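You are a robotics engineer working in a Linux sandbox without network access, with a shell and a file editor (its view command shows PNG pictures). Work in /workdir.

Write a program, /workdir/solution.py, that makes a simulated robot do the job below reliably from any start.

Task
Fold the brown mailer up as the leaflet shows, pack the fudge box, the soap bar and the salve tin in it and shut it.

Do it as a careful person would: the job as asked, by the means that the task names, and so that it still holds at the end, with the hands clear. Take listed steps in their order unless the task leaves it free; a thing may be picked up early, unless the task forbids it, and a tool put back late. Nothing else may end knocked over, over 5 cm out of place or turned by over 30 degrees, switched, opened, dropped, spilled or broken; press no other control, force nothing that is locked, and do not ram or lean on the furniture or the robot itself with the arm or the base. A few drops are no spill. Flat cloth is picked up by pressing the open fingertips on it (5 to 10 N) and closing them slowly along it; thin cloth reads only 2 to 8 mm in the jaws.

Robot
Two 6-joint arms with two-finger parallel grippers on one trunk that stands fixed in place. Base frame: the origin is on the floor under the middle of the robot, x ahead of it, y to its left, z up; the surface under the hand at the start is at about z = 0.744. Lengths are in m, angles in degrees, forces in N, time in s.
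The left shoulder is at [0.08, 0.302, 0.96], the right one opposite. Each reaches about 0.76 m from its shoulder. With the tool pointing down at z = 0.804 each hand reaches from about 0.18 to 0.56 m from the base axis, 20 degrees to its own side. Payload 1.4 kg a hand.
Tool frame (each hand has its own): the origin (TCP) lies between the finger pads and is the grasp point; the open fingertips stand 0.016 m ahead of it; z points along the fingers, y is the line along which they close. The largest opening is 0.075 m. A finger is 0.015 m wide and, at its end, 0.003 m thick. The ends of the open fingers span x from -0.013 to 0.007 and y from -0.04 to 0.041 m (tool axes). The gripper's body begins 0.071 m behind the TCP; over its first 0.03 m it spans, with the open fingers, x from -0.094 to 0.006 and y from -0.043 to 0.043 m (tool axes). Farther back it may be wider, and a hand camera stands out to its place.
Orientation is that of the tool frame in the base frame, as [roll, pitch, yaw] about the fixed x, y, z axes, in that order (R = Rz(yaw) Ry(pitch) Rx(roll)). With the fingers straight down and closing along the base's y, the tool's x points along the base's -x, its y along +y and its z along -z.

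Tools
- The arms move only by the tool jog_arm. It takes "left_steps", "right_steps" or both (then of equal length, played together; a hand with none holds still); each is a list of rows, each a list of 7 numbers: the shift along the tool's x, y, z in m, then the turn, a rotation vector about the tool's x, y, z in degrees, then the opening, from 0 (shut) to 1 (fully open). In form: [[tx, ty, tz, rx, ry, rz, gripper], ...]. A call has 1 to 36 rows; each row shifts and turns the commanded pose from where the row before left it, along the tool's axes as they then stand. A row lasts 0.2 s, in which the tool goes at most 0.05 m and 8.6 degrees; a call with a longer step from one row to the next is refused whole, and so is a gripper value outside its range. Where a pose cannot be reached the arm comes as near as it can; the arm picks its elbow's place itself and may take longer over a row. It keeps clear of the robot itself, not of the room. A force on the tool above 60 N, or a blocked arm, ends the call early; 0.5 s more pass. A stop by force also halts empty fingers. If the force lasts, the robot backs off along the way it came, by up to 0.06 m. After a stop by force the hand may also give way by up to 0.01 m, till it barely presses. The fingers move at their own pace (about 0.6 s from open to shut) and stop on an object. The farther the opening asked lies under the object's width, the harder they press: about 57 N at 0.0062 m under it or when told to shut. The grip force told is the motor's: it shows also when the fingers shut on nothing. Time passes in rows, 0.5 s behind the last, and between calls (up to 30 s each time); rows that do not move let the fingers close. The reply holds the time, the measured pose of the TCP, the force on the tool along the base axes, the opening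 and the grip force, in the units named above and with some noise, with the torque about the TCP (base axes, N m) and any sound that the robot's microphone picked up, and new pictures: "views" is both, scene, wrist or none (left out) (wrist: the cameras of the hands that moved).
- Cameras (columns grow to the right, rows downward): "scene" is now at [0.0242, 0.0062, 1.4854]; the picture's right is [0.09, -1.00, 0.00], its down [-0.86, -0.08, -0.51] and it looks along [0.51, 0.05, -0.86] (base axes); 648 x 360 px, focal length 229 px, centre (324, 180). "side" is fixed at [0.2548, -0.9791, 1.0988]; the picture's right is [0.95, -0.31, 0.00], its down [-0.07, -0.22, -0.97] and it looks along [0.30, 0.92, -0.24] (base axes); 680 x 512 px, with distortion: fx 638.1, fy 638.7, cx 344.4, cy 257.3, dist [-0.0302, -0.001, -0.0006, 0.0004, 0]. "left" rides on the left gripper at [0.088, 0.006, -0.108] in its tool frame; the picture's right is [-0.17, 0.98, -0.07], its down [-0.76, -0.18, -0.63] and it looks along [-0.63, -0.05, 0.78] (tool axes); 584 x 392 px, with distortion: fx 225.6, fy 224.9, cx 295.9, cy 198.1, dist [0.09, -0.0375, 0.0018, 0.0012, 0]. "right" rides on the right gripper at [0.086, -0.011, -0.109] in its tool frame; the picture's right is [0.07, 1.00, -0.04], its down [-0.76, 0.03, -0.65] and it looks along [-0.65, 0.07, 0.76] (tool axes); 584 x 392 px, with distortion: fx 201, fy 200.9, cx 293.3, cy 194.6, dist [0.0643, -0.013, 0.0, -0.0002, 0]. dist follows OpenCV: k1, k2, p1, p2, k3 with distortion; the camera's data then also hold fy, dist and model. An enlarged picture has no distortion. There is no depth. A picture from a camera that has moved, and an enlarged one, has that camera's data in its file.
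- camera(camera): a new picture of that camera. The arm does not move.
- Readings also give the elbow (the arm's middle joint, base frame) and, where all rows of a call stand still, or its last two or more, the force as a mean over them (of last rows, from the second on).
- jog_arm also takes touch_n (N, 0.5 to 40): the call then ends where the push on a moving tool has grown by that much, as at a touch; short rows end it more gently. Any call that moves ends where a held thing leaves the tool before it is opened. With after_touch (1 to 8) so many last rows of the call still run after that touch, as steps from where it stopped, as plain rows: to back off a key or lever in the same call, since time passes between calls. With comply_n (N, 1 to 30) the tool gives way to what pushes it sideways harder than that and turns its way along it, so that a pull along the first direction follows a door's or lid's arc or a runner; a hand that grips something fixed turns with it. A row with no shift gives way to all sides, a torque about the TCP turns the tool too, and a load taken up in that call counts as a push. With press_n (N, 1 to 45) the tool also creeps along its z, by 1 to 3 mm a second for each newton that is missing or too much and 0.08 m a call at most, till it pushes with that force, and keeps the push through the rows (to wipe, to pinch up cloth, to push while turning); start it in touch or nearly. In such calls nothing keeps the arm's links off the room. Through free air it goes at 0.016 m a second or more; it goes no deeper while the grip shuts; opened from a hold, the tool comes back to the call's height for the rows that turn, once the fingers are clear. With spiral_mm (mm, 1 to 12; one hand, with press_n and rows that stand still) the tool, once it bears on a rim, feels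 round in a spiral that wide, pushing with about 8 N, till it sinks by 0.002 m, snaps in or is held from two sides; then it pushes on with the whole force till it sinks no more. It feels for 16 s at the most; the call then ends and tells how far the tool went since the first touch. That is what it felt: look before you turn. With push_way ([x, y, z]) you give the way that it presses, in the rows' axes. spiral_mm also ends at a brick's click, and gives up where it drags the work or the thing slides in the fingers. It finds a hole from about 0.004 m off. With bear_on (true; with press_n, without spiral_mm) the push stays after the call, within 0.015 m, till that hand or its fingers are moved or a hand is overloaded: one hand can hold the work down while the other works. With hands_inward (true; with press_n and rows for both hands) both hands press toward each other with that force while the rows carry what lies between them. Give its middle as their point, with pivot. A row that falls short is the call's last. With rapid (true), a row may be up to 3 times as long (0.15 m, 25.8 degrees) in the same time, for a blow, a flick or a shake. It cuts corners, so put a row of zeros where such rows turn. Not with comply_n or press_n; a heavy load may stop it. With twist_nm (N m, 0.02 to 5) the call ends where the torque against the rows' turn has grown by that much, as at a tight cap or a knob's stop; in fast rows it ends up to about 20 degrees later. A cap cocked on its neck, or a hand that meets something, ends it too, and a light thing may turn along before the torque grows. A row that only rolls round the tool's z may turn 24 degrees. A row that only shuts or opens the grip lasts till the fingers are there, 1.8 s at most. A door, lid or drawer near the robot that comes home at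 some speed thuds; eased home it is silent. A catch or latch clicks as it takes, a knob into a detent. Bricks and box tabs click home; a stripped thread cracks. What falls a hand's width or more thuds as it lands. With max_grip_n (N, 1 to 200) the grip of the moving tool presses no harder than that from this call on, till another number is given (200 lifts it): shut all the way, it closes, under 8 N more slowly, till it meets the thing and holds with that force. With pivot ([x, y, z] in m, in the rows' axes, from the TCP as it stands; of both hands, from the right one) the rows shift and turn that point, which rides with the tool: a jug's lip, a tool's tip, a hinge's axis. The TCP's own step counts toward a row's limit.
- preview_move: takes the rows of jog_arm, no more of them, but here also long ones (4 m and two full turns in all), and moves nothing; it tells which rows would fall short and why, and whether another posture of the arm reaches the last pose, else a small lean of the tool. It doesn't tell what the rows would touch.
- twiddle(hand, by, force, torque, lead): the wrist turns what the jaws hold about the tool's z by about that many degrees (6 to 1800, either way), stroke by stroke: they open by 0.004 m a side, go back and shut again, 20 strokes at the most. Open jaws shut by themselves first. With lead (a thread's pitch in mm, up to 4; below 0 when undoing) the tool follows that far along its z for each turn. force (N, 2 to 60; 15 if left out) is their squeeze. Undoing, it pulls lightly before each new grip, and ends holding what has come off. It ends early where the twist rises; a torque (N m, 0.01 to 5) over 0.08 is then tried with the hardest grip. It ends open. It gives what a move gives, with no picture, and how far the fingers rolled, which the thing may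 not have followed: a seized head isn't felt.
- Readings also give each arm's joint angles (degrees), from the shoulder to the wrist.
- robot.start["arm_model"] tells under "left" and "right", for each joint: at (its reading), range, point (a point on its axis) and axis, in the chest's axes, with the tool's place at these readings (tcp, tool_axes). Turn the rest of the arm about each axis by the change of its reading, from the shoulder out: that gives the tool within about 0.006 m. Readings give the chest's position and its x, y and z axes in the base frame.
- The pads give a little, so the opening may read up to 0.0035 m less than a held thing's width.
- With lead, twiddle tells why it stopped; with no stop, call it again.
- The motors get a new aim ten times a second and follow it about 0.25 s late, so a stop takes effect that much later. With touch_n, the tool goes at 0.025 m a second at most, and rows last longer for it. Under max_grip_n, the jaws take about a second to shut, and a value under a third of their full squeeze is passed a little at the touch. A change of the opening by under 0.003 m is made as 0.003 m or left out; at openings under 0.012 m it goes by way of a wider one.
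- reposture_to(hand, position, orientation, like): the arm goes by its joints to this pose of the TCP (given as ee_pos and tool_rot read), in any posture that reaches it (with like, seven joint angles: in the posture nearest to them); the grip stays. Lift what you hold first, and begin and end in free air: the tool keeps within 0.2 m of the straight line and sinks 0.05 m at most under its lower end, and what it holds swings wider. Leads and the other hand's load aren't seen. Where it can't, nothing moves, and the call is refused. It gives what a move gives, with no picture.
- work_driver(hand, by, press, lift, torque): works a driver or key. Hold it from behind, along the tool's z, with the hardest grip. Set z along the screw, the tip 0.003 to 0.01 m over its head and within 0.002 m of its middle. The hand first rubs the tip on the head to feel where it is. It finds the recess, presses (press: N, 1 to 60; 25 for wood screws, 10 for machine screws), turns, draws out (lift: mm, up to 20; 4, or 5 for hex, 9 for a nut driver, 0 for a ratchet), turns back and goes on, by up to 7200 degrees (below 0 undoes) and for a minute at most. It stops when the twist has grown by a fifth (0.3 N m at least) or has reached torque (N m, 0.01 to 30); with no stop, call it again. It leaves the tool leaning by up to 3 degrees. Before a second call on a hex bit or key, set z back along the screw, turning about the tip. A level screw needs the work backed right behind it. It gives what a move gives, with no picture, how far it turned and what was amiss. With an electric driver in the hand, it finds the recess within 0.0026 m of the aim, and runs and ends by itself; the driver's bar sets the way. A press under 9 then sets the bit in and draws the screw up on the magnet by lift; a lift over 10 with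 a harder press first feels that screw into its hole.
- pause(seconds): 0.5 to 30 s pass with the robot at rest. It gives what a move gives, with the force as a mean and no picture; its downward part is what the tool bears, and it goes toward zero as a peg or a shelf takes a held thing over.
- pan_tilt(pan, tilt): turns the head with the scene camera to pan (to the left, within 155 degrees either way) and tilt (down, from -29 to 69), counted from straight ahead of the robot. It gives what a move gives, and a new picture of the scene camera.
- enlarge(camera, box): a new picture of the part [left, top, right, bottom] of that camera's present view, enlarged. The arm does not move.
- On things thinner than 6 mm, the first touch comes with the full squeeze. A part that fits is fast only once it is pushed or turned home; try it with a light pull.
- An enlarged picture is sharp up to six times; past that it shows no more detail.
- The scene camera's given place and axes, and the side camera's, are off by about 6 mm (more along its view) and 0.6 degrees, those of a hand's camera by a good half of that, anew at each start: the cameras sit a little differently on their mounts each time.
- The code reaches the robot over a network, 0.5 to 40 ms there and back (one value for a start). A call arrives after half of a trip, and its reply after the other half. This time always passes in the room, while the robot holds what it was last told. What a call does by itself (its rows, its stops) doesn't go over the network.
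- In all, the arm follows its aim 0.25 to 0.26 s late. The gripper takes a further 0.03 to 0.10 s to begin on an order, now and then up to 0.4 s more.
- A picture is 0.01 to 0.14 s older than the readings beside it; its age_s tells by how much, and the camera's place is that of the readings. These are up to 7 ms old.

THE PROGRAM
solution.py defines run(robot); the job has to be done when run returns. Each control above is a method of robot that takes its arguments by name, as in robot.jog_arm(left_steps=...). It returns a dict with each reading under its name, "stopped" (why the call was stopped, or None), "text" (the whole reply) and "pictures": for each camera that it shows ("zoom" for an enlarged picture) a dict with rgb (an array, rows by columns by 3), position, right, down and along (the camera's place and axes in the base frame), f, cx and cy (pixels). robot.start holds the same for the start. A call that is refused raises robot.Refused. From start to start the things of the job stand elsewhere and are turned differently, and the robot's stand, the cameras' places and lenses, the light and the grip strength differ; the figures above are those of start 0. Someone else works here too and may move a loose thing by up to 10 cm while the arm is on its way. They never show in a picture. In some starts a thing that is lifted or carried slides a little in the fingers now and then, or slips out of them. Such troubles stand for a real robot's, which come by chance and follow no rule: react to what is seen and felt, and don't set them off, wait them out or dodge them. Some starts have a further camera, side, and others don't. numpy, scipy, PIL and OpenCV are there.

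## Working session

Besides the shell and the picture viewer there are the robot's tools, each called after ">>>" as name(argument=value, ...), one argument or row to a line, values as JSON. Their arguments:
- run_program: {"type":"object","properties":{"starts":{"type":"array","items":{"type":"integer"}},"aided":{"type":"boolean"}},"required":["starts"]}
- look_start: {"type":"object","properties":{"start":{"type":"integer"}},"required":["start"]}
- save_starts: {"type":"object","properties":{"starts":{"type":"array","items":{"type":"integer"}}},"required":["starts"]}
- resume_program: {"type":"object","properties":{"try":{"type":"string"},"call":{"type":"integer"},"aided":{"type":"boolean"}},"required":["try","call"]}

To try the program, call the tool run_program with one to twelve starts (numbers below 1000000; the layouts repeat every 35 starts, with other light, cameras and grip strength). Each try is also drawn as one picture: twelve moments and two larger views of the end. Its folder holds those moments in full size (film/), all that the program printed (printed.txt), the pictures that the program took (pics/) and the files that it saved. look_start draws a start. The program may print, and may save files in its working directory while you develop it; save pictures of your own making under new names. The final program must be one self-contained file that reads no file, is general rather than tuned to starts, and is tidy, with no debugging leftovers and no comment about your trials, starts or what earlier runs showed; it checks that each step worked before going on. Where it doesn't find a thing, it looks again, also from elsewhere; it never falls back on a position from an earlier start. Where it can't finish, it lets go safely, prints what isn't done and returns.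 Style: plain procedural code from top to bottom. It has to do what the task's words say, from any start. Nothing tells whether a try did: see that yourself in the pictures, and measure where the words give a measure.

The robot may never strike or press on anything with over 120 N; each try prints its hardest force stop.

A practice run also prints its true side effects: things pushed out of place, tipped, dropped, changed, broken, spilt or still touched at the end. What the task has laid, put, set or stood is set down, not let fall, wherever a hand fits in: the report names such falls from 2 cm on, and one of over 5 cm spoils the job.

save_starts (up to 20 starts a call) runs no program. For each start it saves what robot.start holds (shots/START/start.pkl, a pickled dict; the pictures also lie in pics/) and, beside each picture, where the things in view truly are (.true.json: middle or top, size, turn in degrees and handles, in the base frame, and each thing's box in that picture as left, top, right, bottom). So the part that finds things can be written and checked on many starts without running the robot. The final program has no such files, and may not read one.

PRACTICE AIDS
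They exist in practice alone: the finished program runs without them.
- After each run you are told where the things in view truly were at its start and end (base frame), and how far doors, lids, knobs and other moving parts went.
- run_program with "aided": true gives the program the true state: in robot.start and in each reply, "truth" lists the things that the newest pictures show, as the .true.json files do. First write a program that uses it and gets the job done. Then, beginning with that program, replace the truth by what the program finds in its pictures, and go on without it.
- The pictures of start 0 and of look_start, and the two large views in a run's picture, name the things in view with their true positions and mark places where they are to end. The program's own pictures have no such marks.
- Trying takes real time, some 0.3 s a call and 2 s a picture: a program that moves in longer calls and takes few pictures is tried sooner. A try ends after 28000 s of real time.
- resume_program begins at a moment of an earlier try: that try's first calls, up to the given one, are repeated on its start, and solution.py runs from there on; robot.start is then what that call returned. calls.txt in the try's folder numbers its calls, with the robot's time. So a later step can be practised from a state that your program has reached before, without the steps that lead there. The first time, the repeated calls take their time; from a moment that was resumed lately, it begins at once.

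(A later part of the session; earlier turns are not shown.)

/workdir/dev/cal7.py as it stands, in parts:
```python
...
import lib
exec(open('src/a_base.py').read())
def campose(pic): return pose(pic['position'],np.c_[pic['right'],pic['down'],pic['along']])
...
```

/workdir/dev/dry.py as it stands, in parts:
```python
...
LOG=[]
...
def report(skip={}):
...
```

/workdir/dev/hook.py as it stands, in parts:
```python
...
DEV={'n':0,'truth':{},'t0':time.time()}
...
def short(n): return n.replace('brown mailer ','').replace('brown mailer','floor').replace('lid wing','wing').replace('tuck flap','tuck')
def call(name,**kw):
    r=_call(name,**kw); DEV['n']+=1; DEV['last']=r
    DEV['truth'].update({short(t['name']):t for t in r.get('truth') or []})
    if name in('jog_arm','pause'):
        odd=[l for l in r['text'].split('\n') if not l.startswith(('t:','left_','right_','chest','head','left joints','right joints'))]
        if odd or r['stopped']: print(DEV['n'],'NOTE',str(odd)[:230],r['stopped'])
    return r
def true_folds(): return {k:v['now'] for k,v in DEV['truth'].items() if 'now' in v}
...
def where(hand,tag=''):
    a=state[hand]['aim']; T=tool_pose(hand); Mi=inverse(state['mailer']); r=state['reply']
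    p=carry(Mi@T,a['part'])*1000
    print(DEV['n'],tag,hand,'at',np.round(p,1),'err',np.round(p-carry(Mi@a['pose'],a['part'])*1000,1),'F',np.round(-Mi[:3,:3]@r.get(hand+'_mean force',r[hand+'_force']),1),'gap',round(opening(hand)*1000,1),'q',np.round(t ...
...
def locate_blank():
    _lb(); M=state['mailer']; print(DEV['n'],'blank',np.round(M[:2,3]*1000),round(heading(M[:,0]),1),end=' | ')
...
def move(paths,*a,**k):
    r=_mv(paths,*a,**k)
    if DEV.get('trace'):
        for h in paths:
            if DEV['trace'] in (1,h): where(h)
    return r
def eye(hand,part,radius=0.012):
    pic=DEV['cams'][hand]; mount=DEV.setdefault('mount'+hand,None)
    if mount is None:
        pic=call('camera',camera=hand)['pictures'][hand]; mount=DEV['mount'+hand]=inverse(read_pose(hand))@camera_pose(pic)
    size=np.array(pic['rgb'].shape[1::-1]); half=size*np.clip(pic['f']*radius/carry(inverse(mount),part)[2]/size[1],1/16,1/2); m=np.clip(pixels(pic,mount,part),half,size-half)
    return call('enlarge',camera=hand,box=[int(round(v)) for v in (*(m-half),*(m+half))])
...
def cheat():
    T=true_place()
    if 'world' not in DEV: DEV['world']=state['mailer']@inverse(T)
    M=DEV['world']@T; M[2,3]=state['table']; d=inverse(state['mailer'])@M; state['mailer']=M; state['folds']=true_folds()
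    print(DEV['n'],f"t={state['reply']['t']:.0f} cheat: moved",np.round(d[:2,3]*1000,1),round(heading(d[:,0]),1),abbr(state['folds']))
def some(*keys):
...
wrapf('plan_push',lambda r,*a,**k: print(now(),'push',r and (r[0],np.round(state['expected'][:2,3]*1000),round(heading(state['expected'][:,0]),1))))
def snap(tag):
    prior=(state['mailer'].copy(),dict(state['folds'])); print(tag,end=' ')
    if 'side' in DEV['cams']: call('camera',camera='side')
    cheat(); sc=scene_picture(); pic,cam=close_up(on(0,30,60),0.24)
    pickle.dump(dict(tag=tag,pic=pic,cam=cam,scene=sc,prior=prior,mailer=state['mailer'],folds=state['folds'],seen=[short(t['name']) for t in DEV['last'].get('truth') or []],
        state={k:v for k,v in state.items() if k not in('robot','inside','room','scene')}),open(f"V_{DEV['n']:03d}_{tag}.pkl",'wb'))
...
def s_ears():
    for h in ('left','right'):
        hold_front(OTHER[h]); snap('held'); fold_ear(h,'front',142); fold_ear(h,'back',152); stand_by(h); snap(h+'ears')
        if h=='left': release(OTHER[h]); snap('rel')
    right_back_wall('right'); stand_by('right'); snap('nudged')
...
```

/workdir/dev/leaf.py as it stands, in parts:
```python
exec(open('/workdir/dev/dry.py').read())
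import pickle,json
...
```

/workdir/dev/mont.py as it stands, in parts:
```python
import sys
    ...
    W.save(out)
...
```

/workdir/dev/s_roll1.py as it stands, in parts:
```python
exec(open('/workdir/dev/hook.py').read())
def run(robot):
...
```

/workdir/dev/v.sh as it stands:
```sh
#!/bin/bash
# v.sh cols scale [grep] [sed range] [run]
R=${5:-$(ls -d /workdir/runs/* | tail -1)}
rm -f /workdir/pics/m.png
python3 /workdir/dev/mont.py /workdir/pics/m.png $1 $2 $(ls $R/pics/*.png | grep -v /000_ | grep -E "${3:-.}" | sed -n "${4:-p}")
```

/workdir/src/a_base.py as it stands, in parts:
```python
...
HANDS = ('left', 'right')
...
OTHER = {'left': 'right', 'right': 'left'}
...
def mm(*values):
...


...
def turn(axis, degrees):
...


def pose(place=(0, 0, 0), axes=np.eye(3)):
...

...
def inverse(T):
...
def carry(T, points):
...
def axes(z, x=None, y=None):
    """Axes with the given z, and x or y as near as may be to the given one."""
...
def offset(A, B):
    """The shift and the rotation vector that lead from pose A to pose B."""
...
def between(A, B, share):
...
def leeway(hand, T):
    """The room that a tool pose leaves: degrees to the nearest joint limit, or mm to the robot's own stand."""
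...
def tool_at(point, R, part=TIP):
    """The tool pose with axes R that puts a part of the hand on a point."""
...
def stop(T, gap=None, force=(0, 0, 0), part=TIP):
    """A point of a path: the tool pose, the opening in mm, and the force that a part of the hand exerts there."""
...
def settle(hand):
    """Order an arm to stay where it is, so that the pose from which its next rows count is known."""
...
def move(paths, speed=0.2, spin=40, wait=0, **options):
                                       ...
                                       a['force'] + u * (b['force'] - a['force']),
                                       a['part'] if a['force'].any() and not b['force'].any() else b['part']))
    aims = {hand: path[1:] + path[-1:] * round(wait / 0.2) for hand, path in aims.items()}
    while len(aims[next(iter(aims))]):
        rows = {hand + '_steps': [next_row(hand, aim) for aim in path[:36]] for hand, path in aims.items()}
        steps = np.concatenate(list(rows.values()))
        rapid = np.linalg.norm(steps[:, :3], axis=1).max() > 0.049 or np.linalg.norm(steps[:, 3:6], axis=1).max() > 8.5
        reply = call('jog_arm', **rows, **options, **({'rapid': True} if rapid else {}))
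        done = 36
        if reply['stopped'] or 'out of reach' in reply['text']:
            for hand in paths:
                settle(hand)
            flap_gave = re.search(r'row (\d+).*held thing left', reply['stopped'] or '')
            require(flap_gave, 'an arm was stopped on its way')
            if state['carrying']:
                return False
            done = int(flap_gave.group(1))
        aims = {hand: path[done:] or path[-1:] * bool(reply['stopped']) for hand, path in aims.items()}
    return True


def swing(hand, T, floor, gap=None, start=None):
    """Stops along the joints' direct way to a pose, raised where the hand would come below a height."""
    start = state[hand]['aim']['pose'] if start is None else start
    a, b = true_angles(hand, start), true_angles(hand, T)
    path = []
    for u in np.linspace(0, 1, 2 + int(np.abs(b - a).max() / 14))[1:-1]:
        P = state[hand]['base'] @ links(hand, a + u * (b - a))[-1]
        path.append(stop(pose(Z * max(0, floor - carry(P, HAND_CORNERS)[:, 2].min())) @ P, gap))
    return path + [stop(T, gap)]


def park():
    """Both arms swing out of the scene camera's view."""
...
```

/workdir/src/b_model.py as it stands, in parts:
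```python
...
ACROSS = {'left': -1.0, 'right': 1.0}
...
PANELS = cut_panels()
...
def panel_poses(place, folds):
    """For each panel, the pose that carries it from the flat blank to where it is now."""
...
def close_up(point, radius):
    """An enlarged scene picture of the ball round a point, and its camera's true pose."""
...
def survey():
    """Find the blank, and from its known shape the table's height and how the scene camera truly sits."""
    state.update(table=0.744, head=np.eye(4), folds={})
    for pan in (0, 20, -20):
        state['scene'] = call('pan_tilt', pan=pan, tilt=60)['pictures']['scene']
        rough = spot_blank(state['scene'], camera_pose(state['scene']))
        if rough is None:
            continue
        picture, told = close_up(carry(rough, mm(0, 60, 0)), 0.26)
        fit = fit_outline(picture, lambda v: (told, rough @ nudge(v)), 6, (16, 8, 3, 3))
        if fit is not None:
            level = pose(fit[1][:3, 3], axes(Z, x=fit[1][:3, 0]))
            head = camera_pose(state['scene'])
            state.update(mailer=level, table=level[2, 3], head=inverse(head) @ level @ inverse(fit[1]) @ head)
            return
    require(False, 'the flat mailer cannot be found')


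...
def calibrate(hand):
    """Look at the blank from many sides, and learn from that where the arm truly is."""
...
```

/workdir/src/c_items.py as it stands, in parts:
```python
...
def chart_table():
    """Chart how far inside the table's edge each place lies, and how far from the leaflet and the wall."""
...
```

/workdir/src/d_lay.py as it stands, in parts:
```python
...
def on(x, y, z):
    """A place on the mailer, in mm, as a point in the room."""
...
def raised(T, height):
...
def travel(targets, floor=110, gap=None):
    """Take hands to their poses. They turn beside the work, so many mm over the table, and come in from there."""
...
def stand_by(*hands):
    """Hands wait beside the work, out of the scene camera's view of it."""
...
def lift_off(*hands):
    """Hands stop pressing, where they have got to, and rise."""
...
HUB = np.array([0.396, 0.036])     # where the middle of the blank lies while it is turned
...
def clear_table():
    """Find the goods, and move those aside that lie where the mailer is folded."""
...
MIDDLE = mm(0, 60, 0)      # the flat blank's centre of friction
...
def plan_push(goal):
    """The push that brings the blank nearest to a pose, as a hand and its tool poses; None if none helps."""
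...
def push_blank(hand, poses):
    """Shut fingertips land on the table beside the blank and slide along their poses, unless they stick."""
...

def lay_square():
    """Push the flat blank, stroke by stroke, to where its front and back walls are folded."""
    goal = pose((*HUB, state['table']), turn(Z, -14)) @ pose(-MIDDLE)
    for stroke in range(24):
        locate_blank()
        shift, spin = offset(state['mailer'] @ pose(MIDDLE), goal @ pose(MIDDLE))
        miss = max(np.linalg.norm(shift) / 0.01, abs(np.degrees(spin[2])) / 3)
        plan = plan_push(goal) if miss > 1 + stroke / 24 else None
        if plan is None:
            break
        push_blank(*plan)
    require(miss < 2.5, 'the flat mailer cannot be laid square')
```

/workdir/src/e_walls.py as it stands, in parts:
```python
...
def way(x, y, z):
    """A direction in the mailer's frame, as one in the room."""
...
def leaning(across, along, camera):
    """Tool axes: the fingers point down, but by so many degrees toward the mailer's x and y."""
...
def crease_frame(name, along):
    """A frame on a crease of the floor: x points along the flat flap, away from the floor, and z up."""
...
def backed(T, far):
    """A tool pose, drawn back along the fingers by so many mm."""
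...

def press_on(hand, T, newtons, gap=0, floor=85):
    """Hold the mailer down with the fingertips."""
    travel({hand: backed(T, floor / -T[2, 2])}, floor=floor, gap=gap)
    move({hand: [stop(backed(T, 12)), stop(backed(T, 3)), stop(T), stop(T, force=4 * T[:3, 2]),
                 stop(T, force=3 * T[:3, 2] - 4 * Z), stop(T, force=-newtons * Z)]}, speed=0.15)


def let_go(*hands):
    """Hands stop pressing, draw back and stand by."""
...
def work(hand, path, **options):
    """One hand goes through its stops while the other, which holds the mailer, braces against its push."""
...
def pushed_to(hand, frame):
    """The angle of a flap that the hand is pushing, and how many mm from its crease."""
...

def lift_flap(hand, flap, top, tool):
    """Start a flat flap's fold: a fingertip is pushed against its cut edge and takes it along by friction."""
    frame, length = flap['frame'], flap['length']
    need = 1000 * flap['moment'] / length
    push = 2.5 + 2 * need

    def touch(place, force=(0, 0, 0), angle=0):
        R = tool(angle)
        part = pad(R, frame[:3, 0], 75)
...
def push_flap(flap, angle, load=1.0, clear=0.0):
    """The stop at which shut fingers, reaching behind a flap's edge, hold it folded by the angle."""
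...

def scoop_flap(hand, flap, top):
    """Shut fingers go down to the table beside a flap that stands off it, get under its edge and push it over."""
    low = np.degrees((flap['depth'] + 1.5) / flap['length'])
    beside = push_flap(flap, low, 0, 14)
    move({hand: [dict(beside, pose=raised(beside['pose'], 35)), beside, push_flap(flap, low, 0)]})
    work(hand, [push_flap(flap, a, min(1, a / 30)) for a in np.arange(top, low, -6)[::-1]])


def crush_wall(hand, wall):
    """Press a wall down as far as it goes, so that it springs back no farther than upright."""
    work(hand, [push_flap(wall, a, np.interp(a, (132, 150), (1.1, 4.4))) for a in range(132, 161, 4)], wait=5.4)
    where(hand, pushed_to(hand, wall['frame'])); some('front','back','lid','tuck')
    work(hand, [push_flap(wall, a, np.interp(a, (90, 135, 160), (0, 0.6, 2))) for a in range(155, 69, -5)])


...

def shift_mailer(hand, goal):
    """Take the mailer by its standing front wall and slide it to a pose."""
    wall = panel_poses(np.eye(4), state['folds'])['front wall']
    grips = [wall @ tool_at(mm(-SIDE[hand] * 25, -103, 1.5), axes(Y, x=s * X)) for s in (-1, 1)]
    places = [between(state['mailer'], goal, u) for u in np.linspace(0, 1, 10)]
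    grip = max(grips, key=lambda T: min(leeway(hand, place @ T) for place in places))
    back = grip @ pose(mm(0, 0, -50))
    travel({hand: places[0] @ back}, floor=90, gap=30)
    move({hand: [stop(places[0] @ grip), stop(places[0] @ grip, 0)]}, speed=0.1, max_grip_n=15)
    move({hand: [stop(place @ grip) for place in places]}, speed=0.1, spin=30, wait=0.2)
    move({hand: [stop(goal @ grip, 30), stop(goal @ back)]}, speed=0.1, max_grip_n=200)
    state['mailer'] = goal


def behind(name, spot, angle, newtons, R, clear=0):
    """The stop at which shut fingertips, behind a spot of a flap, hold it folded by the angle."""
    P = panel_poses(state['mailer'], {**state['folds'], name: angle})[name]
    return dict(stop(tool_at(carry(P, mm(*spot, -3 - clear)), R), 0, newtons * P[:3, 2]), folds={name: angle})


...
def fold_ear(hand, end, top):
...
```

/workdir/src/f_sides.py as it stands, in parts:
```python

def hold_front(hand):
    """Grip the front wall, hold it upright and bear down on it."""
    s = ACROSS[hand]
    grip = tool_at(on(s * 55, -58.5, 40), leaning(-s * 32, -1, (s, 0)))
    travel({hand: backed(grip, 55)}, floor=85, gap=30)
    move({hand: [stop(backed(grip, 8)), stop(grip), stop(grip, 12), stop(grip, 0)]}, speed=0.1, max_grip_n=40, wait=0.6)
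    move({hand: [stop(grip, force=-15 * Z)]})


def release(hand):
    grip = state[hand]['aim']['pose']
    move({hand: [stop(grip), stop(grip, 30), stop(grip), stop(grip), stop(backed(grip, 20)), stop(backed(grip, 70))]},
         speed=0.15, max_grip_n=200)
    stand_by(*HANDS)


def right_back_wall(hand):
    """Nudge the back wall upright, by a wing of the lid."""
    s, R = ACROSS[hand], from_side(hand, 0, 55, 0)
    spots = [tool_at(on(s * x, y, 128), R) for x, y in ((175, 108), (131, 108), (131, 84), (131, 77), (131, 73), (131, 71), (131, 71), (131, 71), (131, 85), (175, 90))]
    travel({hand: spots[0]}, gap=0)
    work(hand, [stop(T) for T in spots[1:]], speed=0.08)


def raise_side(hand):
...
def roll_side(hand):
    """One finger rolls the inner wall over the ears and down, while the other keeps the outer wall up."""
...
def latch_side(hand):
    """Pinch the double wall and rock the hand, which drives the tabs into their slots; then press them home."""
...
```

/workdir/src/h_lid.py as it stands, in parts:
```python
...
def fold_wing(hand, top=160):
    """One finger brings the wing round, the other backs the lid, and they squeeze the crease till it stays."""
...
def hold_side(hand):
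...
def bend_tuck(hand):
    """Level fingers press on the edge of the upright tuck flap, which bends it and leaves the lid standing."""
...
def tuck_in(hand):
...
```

>>> resume_program(
  try="098_start28",
  call=222,
  aided=true,
)

```text
start 28: the program ran to its end; ended at 323 s after 20 calls; force stops 0; side effects: none; picture: runs/099_start28/film.png
truly, at the start (base frame, m): brown mailer middle [0.455, -0.214, 0.734], turned 149.0 degrees; fudge box middle [0.44, 0.283, 0.743], turned 81.0 degrees; brown mailer inside top [0.453, -0.218, 0.736], turned 149.0 degrees; soap bar middle [0.551, 0.169, 0.742], turned 69.0 degrees; salve tin middle [0.472, -0.636, 0.742], turned -151.0 degrees; brown mailer right lid wing middle [0.266, -0.311, 0.734], turned to 0.0 degrees (shut 90.0, open 0.0); brown mailer right back ear middle [0.305, -0.228, 0.734], turned to -0.0 degrees (shut 90.0, open 0.0); brown mailer back wall middle [0.408, -0.292, 0.734], turned to -0.0 degrees (shut 90.0, open 0.0); brown mailer lid middle [0.361, -0.369, 0.734], turned to -0.0 degrees (shut 90.0, open 0.0); brown mailer right outer wall middle [0.344, -0.146, 0.734], turned to -0.0 degrees (shut 90.0, open 0.0); brown mailer tuck flap middle [0.316, -0.443, 0.734], turned to -0.0 degrees (shut 90.0, open 0.0); brown mailer right wall top middle [0.313, -0.127, 0.734], turned to -0.0 degrees (shut 90.0, open 0.0); brown mailer right inner wall middle [0.283, -0.109, 0.734], turned to -0.0 degrees (shut 90.0, open 0.0); brown mailer left lid wing middle [0.455, -0.428, 0.734], turned to 0.0 degrees (shut 90.0, open 0.0); brown mailer left back ear middle [0.512, -0.354, 0.734], turned to 0.0 degrees (shut 90.0, open 0.0); brown mailer right front ear middle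 [0.399, -0.074, 0.734], turned to -0.0 degrees (shut 90.0, open 0.0)
truly, at the end (base frame, m): brown mailer middle [0.398, 0.004, 0.734], turned -80.0 degrees; fudge box middle [0.486, 0.441, 0.743], turned 81.0 degrees; brown mailer inside top [0.402, 0.004, 0.736], turned -80.0 degrees; soap bar middle [0.367, 0.499, 0.742], turned 69.0 degrees; salve tin middle [0.472, -0.636, 0.742], turned -151.0 degrees; brown mailer left inner wall middle [0.365, 0.203, 0.735], turned to 0.0 degrees (shut 90.0, open 0.0); brown mailer right inner wall middle [0.432, -0.196, 0.734], turned to 0.2 degrees (shut 90.0, open 0.0); brown mailer left wall top middle [0.37, 0.168, 0.734], turned to -0.0 degrees (shut 90.0, open 0.0); brown mailer left lid wing middle [0.45, 0.125, 0.857], turned to 0.1 degrees (shut 90.0, open 0.0); brown mailer right front ear middle [0.343, -0.121, 0.766], turned to -43.0 degrees (shut 90.0, open 0.0); brown mailer right wall top middle [0.426, -0.161, 0.734], turned to -0.2 degrees (shut 90.0, open 0.0); brown mailer left back ear middle [0.445, 0.134, 0.765], turned to -13.2 degrees (shut 90.0, open 0.0); brown mailer left outer wall middle [0.376, 0.133, 0.734], turned to 0.3 degrees (shut 90.0, open 0.0); brown mailer right outer wall middle [0.42, -0.126, 0.734], turned to 0.0 degrees (shut 90.0, open 0.0); brown mailer left front ear middle [0.305, 0.104, 0.766], turned to -43.0 degrees (shut 90.0, open 0.0); brown mailer right lid wing middle [0.487, -0.094, 0.856], turned to 0.1 degrees (shut 90.0, open 0.0)
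truly, parts that move: brown mailer right lid wing turns from 90 (shut) to 0 (open) degrees: 0 at the start, 0 to 0.1 on the way, 0.1 at the end; brown mailer right back ear turns from 90 (shut) to 0 (open) degrees: -0 at the start, -31.2 to -0 on the way, -13.2 at the end; brown mailer back wall turns from 90 (shut) to 0 (open) degrees: -0 at the start, -0 to 149.2 on the way, 84.2 at the end; brown mailer lid turns from 90 (shut) to 0 (open) degrees: -0 at the start, -0 to 12 on the way, 0.2 at the end; brown mailer right outer wall turns from 90 (shut) to 0 (open) degrees: -0 at the start, -1.3 to 0.1 on the way, 0 at the end; brown mailer tuck flap turns from 90 (shut) to 0 (open) degrees: -0 at the start, -0 to 52.2 on the way, 24.1 at the end; brown mailer right wall top turns from 90 (shut) to 0 (open) degrees: -0 at the start, -0.3 to 1.4 on the way, -0.2 at the end; brown mailer right inner wall turns from 90 (shut) to 0 (open) degrees: -0 at the start, -0 to 1.9 on the way, 0.2 at the end
resumed /workdir/runs/098_start28/S_back.pkl
224 t=312 cheat: moved [-0.6 -0. ] 0.1 rbe=-13 bw=86 t=24 lbe=-13 rfe=-43 fw=94 lfe=-43
224  right at [ 22.9 -51.6  98.2] err [-2.6  1.5  2.9] F [ 5.1  4.1 -0.1] gap 30.0 q [28. 43. 77. 63. 92. 36.]
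228 t=315 cheat: moved [-0.3 -2.8] 0.1 rbe=-13 bw=85 t=24 lbe=-13 rfe=-43 fw=93 lfe=-43 low=-2
228  right at [ 23.2 -55.8  42.8] err [-2.4 -2.3 -2.6] F [ 0.3 -0.6  0.1] gap 2.8 q [28. 47. 83. 53. 92. 36.]
232 t=320 cheat: moved [ -2.3 -12.1] 9.4 rbe=-13 bw=85 t=24 lbe=-13 rfe=-43 fw=93 lfe=-43 low=-2
232  right at [ 19.8 -56.1  44.1] err [ 0.  -8.1 -1.3] F [ 0.3  0.  -0.1] gap 2.8 q [ 38.  36. 102.  45.  87. 118.]
236 t=322 cheat: moved [ 0.4 -0.1] -0.1 rbe=-13 bw=84 t=24 lbe=-13 rfe=-43 fw=93 lfe=-43 low=-2
236  right at [ 20.8 -51.9  94.2] err [ 0.9 -7.2 -1.2] F [-0.3  1.   1.4] gap 30.0 q [ 37.  31.  97.  55.  87. 118.]
240 t=323 cheat: moved [ 0.2 -0.1] -0.0 rbe=-13 bw=84 t=24 lbe=-13 rfe=-43 fw=93 lfe=-43
240  right at [268.6 -89.2  97.8] err [-2.9 -3.7  2.5] F [-0.1 -1.6 -1. ] gap 30.0 q [ -4.  10. 126.  47.  88. 118.]
```

```bash
cd /workdir && dev/v.sh 2 0.8 zoom '2,5p'
```

```text
(no output)
```

View /workdir/pics/m.png

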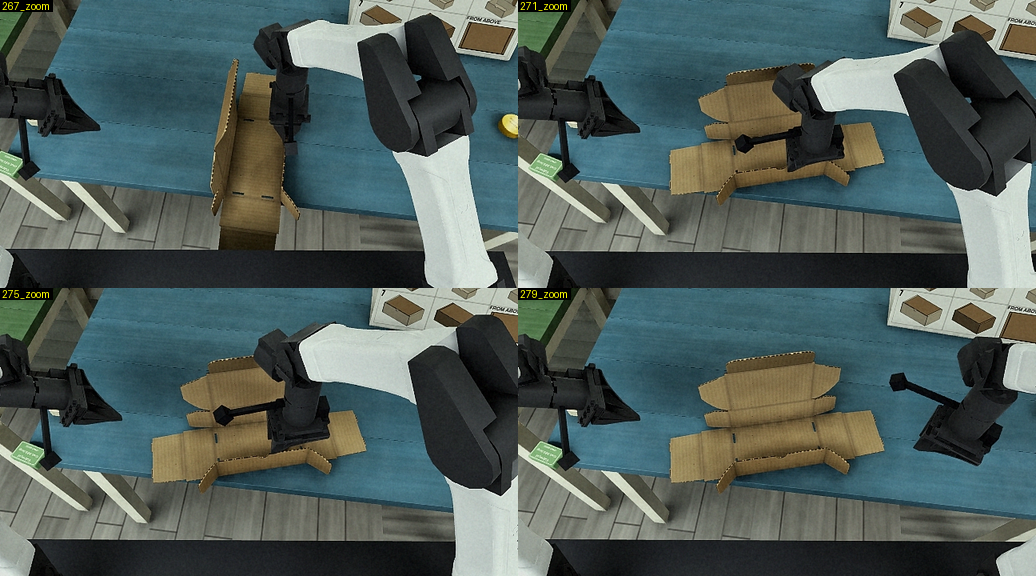

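```bash
cd /workdir && python3 - <<'EOF'
p='src/a_base.py'; s=open(p).read()
old=s[s.index("        done = 36\n"):s.index("        aims = {hand: path[done:]")]
new='''        done = 36
        for hand in paths:
            if reply['stopped'] or hand + ' hand out of reach' in reply['text']:
                settle(hand)
        require(all(float(far) < 0.03 for far in re.findall(r'short by ([\\d.]+) m', reply['text'])), 'an arm fell short')
        if reply['stopped']:
            flap_gave = re.search(r'row (\\d+).*held thing left', reply['stopped'])
            require(flap_gave, 'an arm was stopped on its way')
            if state['carrying']:
                return False
            done = int(flap_gave.group(1))
'''
s=s.replace(old,new)
s=s.replace('''def swing(hand, T''','''def set_gap(hand, gap, **options):
    """Open or shut a hand where it is, and wait till the fingers are there."""
    move({hand: [dict(state[hand]['aim'], gap=value) for value in (None, gap, gap)]}, **options)


def swing(hand, T''')
open(p,'w').write(s)

p='src/e_walls.py'; s=open(p).read()
old=s[s.index("def scoop_flap"):s.index("def behind(")]
new='''def scoop_flap(hand, flap, top, now=12):
    """Shut fingers go down beside a flap that stands off the table, get under its edge and push it over."""
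    low = max(np.degrees((flap['depth'] + 1.5) / flap['length']), now - 15)
    beside = push_flap(flap, low, 0, 14)
    move({hand: [stop(raised(beside['pose'], 38))]})
    set_gap(hand, 0)
    move({hand: [stop(raised(beside['pose'], 8)), beside, beside, push_flap(flap, low, 0)]})
    work(hand, [push_flap(flap, a, np.clip((a - now + 12) / 30, 0, 1)) for a in np.arange(top, low, -6)[::-1]])


def crush_wall(hand, wall):
    """Press a wall down as far as it goes, so that it springs back no farther than upright."""
    work(hand, [push_flap(wall, a, np.interp(a, (132, 150), (1.1, 4.4))) for a in range(132, 161, 4)], wait=5.4)
    where(hand, np.round(pushed_to(hand, wall['frame']))); some('front','back','lid','tuck')
    work(hand, [push_flap(wall, a, np.interp(a, (90, 135, 160), (0, 0.6, 2))) for a in range(155, 69, -5)])


def fold_front_wall():
    for _ in range(5):
        now = state['folds']['front wall']
        wall = {'name': 'front wall', 'frame': crease_frame('front wall', 30), 'length': 64.6, 'moment': 0.25, 'depth': 14,
                'tool': lambda a: leaning(0, np.interp(a, (90, 150), (30, 15)), (-1, 0))}
        press_on('left', tool_at(on(0, 30, 3), leaning(0, -45, (-1, 0))), 22)
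        travel({'right': tool_at(on(30, -120, 70), wall['tool'](0))}, floor=60)
        if now > 11 or lift_flap('right', wall, 42, lambda a: leaning(0, np.clip(a, 6, 30), (-1, 0))):
            some('front wall')
            scoop_flap('right', wall, 128, max(now, 12))
            crush_wall('right', wall)
        let_go(*HANDS)
        observe({'front wall': 94, 'left front ear': -43, 'right front ear': -43})
        if state['folds']['front wall'] > 86:
            return
    require(False, 'the front wall does not stay up')


def raise_back_wall():
    """Flat fingers get under the tuck flap's edge, and bring it up together with the lid and the back wall."""
    frame = crease_frame('back wall', 0)
    edge = carry(inverse(frame) @ panel_poses(state['mailer'], state['folds'])['tuck'], mm(0, 296.7, 1.5))
    whole = {'name': 'back wall', 'frame': frame, 'moment': 0.23, 'depth': 0,
             'tool': lambda a: leaning(min(15 + a / 2, 35), -np.interp(a, (1, 10, 30, 128), (48, 58, 58, 20)), (-1, 0))}

    def at(depth, angle, load):
        return push_flap({**whole, 'length': 1000 * np.linalg.norm(edge) - depth}, angle, load)

    path = [at(depth, a, min(1, a / 40)) for depth, a in (
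        (-20, 1), (-20, 1), (8, 1), (14, 4), (24, 9), (36, 14), (43, 20), (42, 26), *((38, a) for a in range(32, 129, 6)))]
    travel({'left': raised(path[0]['pose'], 40)}, floor=45)
    set_gap('left', 0)
    work('left', path + [at(32, a, 0) for a in range(120, 59, -10)])
    move({'left': [stop(pose(way(0, 0.06, 0)) @ state['left']['aim']['pose'])]})


def fold_back_wall():
    for _ in range(6):
        if astray(wall_place()) > 3:
            shift_mailer('right', wall_place())
        folds = state['folds']
        if 4 * folds['back wall'] + 3 * folds['lid'] + folds['tuck'] < 13:
            press_on('right', tool_at(on(20, 150, 3), leaning(5, 40, (-1, 0))), 22, floor=90)
            lift_flap('left', {'frame': crease_frame('tuck', 0), 'length': 58.1, 'moment': 0.25}, 40,
                      lambda a: leaning(0, -np.clip(a, 6, 30), (-1, 0)))
            lift_off(*HANDS)
            stand_by(*HANDS)
            observe({'tuck': 20})
        press_on('right', tool_at(on(203, -15, 3), leaning(0, 30, (0, -1))), 28, floor=90)
        if state['folds']['back wall'] < 50:
            raise_back_wall()
            stand_by('left')
            observe({'back wall': 62, 'lid': 0})
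        now = state['folds']['back wall']
        if now >= 50:
            wall = {'name': 'back wall', 'frame': crease_frame('back wall', 25), 'length': 65, 'moment': 0.25, 'depth': 11,
                    'tool': lambda a: leaning(22, -np.interp(a, (70, 150), (50, 15)), (-1, 0))}
            travel({'left': push_flap(wall, now - 5, 0, 90)['pose']}, floor=45, gap=0)
            work('left', [push_flap(wall, now - 5, 0, 15)]
                 + [push_flap(wall, a, np.interp(a, (now, 128), (0, 1))) for a in np.arange(128, now - 3, -6)[::-1]])
            crush_wall('left', wall)
        let_go(*HANDS)
        observe({'back wall': 93, 'left back ear': -37, 'right back ear': -37, 'lid': 0})
        if state['folds']['back wall'] > 88:
            return
    require(False, 'the back wall does not stay up')


def shift_mailer(hand, goal):
    """Take the mailer by its standing front wall and slide it to a pose."""
    grip = panel_poses(np.eye(4), state['folds'])['front wall'] @ tool_at(mm(25, -103, 1.5), axes(Y, x=-X))
    travel({hand: backed(state['mailer'] @ grip, 50)}, floor=90, gap=30)
    move({hand: [stop(state['mailer'] @ grip)]}, speed=0.1)
    set_gap(hand, 0, max_grip_n=15)
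    move({hand: [stop(between(state['mailer'], goal, u) @ grip) for u in np.linspace(0.2, 1, 5)]}, speed=0.1, spin=30)
    set_gap(hand, 30, max_grip_n=200)
    move({hand: [stop(backed(goal @ grip, 50))]}, speed=0.1)
    state['mailer'] = goal
    stand_by(hand)
    observe({})


'''
s=s.replace(old,new); open(p,'w').write(s)

p='src/d_lay.py'; s=open(p).read()
old=s[s.index("def lay_square"):]
new='''def wall_place():
    """Where the mailer lies while its front and back walls are folded: side on, a flap toward each hand."""
    return pose((*HUB, state['table']), turn(Z, -14)) @ pose(-MIDDLE)


def box_place():
    """Where the mailer stands from then on: its front toward the robot."""
    return pose((0.41, 0, state['table']), turn(Z, -90))


def astray(goal):
    """How far the mailer is from a pose, where 1 is a centimetre or three degrees."""
    shift, spin = np.linalg.norm(offset(state['mailer'] @ pose(MIDDLE), goal @ pose(MIDDLE)), axis=1)
    return max(shift / 0.01, np.degrees(spin) / 3)


def lay_square():
    """Push the flat blank, stroke by stroke, to where its front and back walls are folded."""
    for stroke in range(30):
        locate_blank()
        plan = plan_push(wall_place()) if astray(wall_place()) > 1 + stroke / 30 else None
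        if plan is None:
            break
        push_blank(*plan)
    require(astray(wall_place()) < 2.5, 'the flat mailer cannot be laid square')
'''
s=s.replace(old,new); open(p,'w').write(s)

p='src/b_model.py'; s=open(p).read()
s=s.replace("head=np.eye(4), folds={})","head=np.eye(4), folds=dict.fromkeys(PANELS, 0.0))"); open(p,'w').write(s)

p='src/f_sides.py'; s=open(p).read()
old=s[s.index("def hold_front"):s.index("def right_back_wall")]
new='''def hold_front(hand):
    """Grip the front wall, bring the mailer to its place by it, hold the wall upright and bear down on it."""
    s = ACROSS[hand]
    grip = tool_at(on(s * 55, -58.5, 40), leaning(-s * 32, -1, (s, 0)))
    travel({hand: backed(grip, 55)}, floor=85, gap=30)
    move({hand: [stop(backed(grip, 8)), stop(grip), stop(grip, 12)]}, speed=0.1, max_grip_n=40)
    set_gap(hand, 0)
    path = [stop(grip)]
    if astray(box_place()) > 0.6:
        path = [stop(between(state['mailer'], box_place(), u) @ inverse(state['mailer']) @ grip) for u in (0.5, 1, 1)]
        state['mailer'] = box_place()
    move({hand: path + [dict(path[-1], force=-15 * Z)]}, speed=0.1, spin=30)
    observe({})


def release(hand):
    grip = state[hand]['aim']['pose']
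    move({hand: [stop(grip)]})
    set_gap(hand, 30, max_grip_n=200)
    move({hand: [stop(backed(grip, 20)), stop(backed(grip, 70))]}, speed=0.15)
    stand_by(*HANDS)


'''
s=s.replace(old,new); open(p,'w').write(s)

p='dev/hook.py'; s=open(p).read()
old=s[s.index("def snap(tag)"):s.index("STAGES=")]
new='''def observe(expected):
    import inspect
    tag=inspect.stack()[1].function; prior=(state['mailer'].copy(),dict(state['folds'])); print(tag,end=' ')
    if 'side' in DEV['cams']: call('camera',camera='side')
    cheat(); seen=[short(t['name']) for t in DEV['last'].get('truth') or []]; state['scene']=DEV['last']['pictures']['scene']; pic,cam=close_up(on(0,30,60),0.22)
    pickle.dump(dict(tag=tag,pic=pic,cam=cam,prior=prior,expected=expected,mailer=state['mailer'],folds=state['folds'],seen=seen,
        state={k:v for k,v in state.items() if k not in('robot','inside','room')}),open(f"V_{DEV['n']:03d}_{tag}.pkl",'wb'))
def quiet():
    for n in ('look','look2','where','some'): globals()[n]=lambda *a,**k:None
def F(n): return state['folds'].get(n,0)
def s_cal(): park(); survey(); calibrate('left'); calibrate('right'); chart_table()
def s_clear(): clear_table()
def s_laid(): lay_square(); observe({})
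def s_front(): fold_front_wall()
def s_back(): fold_back_wall()
def s_B(): shift_mailer('right',box_place()@pose(axes=turn(Z,20)))
def s_ears():
    for h in ('right','left'):
        hold_front(OTHER[h]); fold_ear(h,'front',142); fold_ear(h,'back',152); stand_by(h); observe({h+' front ear':84,h+' back ear':88})
        if h=='right': release(OTHER[h]); observe({})
    right_back_wall('left'); stand_by('left'); observe({})
def sidew(h): raise_side(h); roll_side(h); latch_side(h); release(OTHER[h]); observe({h+' outer wall':90,h+' wall top':85,h+' inner wall':95})
def s_one(): sidew('left')
def s_box(): hold_front('left'); sidew('right')
def s_wings():
    for h in ('right','left'): hold_front(OTHER[h]); fold_wing(h); release(OTHER[h]); observe({h+' wing':94})
def s_bent(): hold_side('left'); bend_tuck('right'); stand_by('right'); observe({'tuck':63})
def s_shut(): tuck_in('right'); let_go(*HANDS); observe({'lid':90,'tuck':90})
'''
s=s.replace(old,new).replace("state['folds']=true_folds()","state['folds']={**dict.fromkeys(PANELS,0.0),**true_folds()}"); open(p,'w').write(s)
EOF
cat >> dev/dry.py <<'EOF'
def observe(e): state['folds'].update(e)
_fresh=fresh
def fresh(x,y,yaw,folds={}): _fresh(x,y,yaw,{**dict.fromkeys(PANELS,0.0),**folds})
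def tagged(*names):
  for n in names:
    def g(*a,_f=globals()[n],_n=n,**k):
        old=state.get('tag'); state['tag']=state.get('stage','')+_n+(str(a[1]) if _n=='fold_ear' else ''); r=_f(*a,**k); state['tag']=old; return r
    globals()[n]=g
EOF
cat > dev/d1.py <<'EOF'
exec(open('/workdir/dev/dry.py').read())
tagged('press_on','lift_flap','scoop_flap','crush_wall','let_go','raise_back_wall','shift_mailer','hold_front')
fresh(0,0,0); state['mailer']=wall_place(); stand_by(*HANDS); LOG.clear(); state['stage']='F'; fold_front_wall(); state['stage']='B'; fold_back_wall(); shift_mailer('right',box_place()@pose(axes=turn(Z,20))); hold_front('left'); report()
EOF
cat > dev/d2.py <<'EOF'
exec(open('/workdir/dev/dry.py').read())
def require(*a): pass
tagged('hold_front','fold_ear','right_back_wall','raise_side','roll_side','latch_side','fold_wing','hold_side','bend_tuck','tuck_in')
for x in (0.39,0.40,0.41,0.42,0.43):
    fresh(x,0,-90,{'front wall':90,'back wall':88,'right front ear':-43,'right back ear':-37,'tuck':20}); box_place=lambda:pose((x,0,0.744),turn(Z,-90)); h='right'
    hold_front('left'); fold_ear(h,'front',142); fold_ear(h,'back',152); right_back_wall(h); raise_side(h); roll_side(h); latch_side(h); fold_wing(h); release('left'); hold_side('left'); bend_tuck(h); state['folds']['tuck']=63; tuck_in(h)
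    d={}
    for hh,a,o,_,_,_,t in LOG: d[t]=min(d.get(t,99),round(leeway(hh,a['pose'])),round(leeway(hh,o)))
    print(x,d)
EOF
python3 dev/d1.py; python3 dev/d2.py
```

```text
Fpress_on left 17 leeway 37 [13, 45, 85, 51, 45, -1] hands 294 table 21 {'floor': 7}
None right 34 leeway 33 [18, 78, 59, 51, 71, -54] hands 74 table 27 {'lid': 7, 'right inner wall': 9}
Flift_flap right 39 leeway 45 [22, 33, 100, 43, 85, 35] hands 76 table 41 {'front wall': 11}
Flift_flap left 25 leeway 44 [24, 61, 94, 24, 63, 10] hands 76 table 21 {'floor': 7}
Fscoop_flap right 28 leeway 53 [7, 35, 122, 11, 62, 24] hands 70 table 34 {'front wall': 10}
Fscoop_flap left 20 leeway 44 [25, 61, 93, 24, 61, 11] hands 70 table 21 {'floor': 7}
Fcrush_wall right 55 leeway 54 [28, 44, 95, 33, 81, 42] hands 37 table 61 {}
Fcrush_wall left 55 leeway 44 [24, 61, 94, 24, 63, 10] hands 37 table 21 {'floor': 7}
Flet_go left 12 leeway 43 [-10, 35, 107, 37, 45, -1] hands 116 table 21 {'floor': 7}
Flet_go right 12 leeway 51 [8, 17, 112, 37, 62, 25] hands 171 table 81 {}
Bpress_on right 45 leeway 33 [18, 67, 53, 43, 65, -54] hands 166 table 27 {'lid': 7, 'right inner wall': 9}
Blift_flap left 37 leeway 24 [4, 51, 78, 64, 51, -14] hands 62 table 41 {'tuck': 11}
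Blift_flap right 25 leeway 53 [39, 65, 93, 17, 82, 57] hands 62 table 27 {'lid': 7}
None left 35 leeway 7 [-3, 45, 63, 81, 62, -19] hands 74 table 49 {'back wall': 0, 'lid': 0, 'tuck': 0, 'left wing': 0, 'right wing': 0, 'ARM lid': 5, 'ARM tuck': -40}
Braise_back_wall left 41 leeway 13 [-9, 38, 76, 75, 62, -20] hands 93 table 12 {'tuck': 0}
Braise_back_wall right 32 leeway 33 [18, 78, 59, 51, 72, -54] hands 214 table 39 {'right inner wall': 9}
Bcrush_wall left 55 leeway 44 [16, 38, 116, -8, 46, 27] hands 68 table 55 {'back wall': 0, 'lid': 0, 'tuck': 0, 'left wing': 0, 'right wing': 0, 'ARM lid': 5, 'ARM tuck': -40}
Bcrush_wall right 55 leeway 33 [18, 78, 59, 51, 72, -54] hands 68 table 39 {'right inner wall': 9}
Blet_go left 11 leeway 37 [-21, 18, 129, 11, 39, 9] hands 129 table 55 {'back wall': 0, 'lid': 0, 'tuck': 0, 'left wing': 0, 'right wing': 6}
Blet_go right 11 leeway 33 [18, 67, 53, 43, 65, -54] hands 197 table 39 {'right inner wall': 9}
Bshift_mailer right 39 leeway 13 [21, 23, 106, 55, 89, 105] hands 211 table 90 {'front wall': 0, 'lid': 0, 'tuck': 0, 'left wing': 0, 'ARM tuck': -5}
Bhold_front left 27 leeway 24 [-4, -9, 148, 14, 71, -32] hands 167 table 70 {'front wall': 0, 'left front ear': 12, 'ARM tuck': 1}
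0.39 {'hold_front': 35, 'fold_earfront': -3, 'fold_earback': 16, 'right_back_wall': 20, 'raise_side': 21, 'roll_side': 47, 'latch_side': 5, 'fold_wing': 17, None: 24, 'hold_side': 37, 'bend_tuck': 21, 'tuck_in': 19}
0.4 {'hold_front': 37, 'fold_earfront': 9, 'fold_earback': 18, 'right_back_wall': 20, 'raise_side': 21, 'roll_side': 50, 'latch_side': 14, 'fold_wing': 16, None: 23, 'hold_side': 40, 'bend_tuck': 22, 'tuck_in': 19}
0.41 {'hold_front': 37, 'fold_earfront': 21, 'fold_earback': 20, 'right_back_wall': 19, 'raise_side': 20, 'roll_side': 52, 'latch_side': 23, 'fold_wing': 16, None: 22, 'hold_side': 42, 'bend_tuck': 22, 'tuck_in': 20}
0.42 {'hold_front': 37, 'fold_earfront': 24, 'fold_earback': 23, 'right_back_wall': 18, 'raise_side': 19, 'roll_side': 54, 'latch_side': 32, 'fold_wing': 15, None: 21, 'hold_side': 45, 'bend_tuck': 21, 'tuck_in': 18}
0.43 {'hold_front': 37, 'fold_earfront': 26, 'fold_earback': 25, 'right_back_wall': 18, 'raise_side': 19, 'roll_side': 56, 'latch_side': 41, 'fold_wing': 15, None: 20, 'hold_side': 47, 'bend_tuck': 20, 'tuck_in': 15}
```

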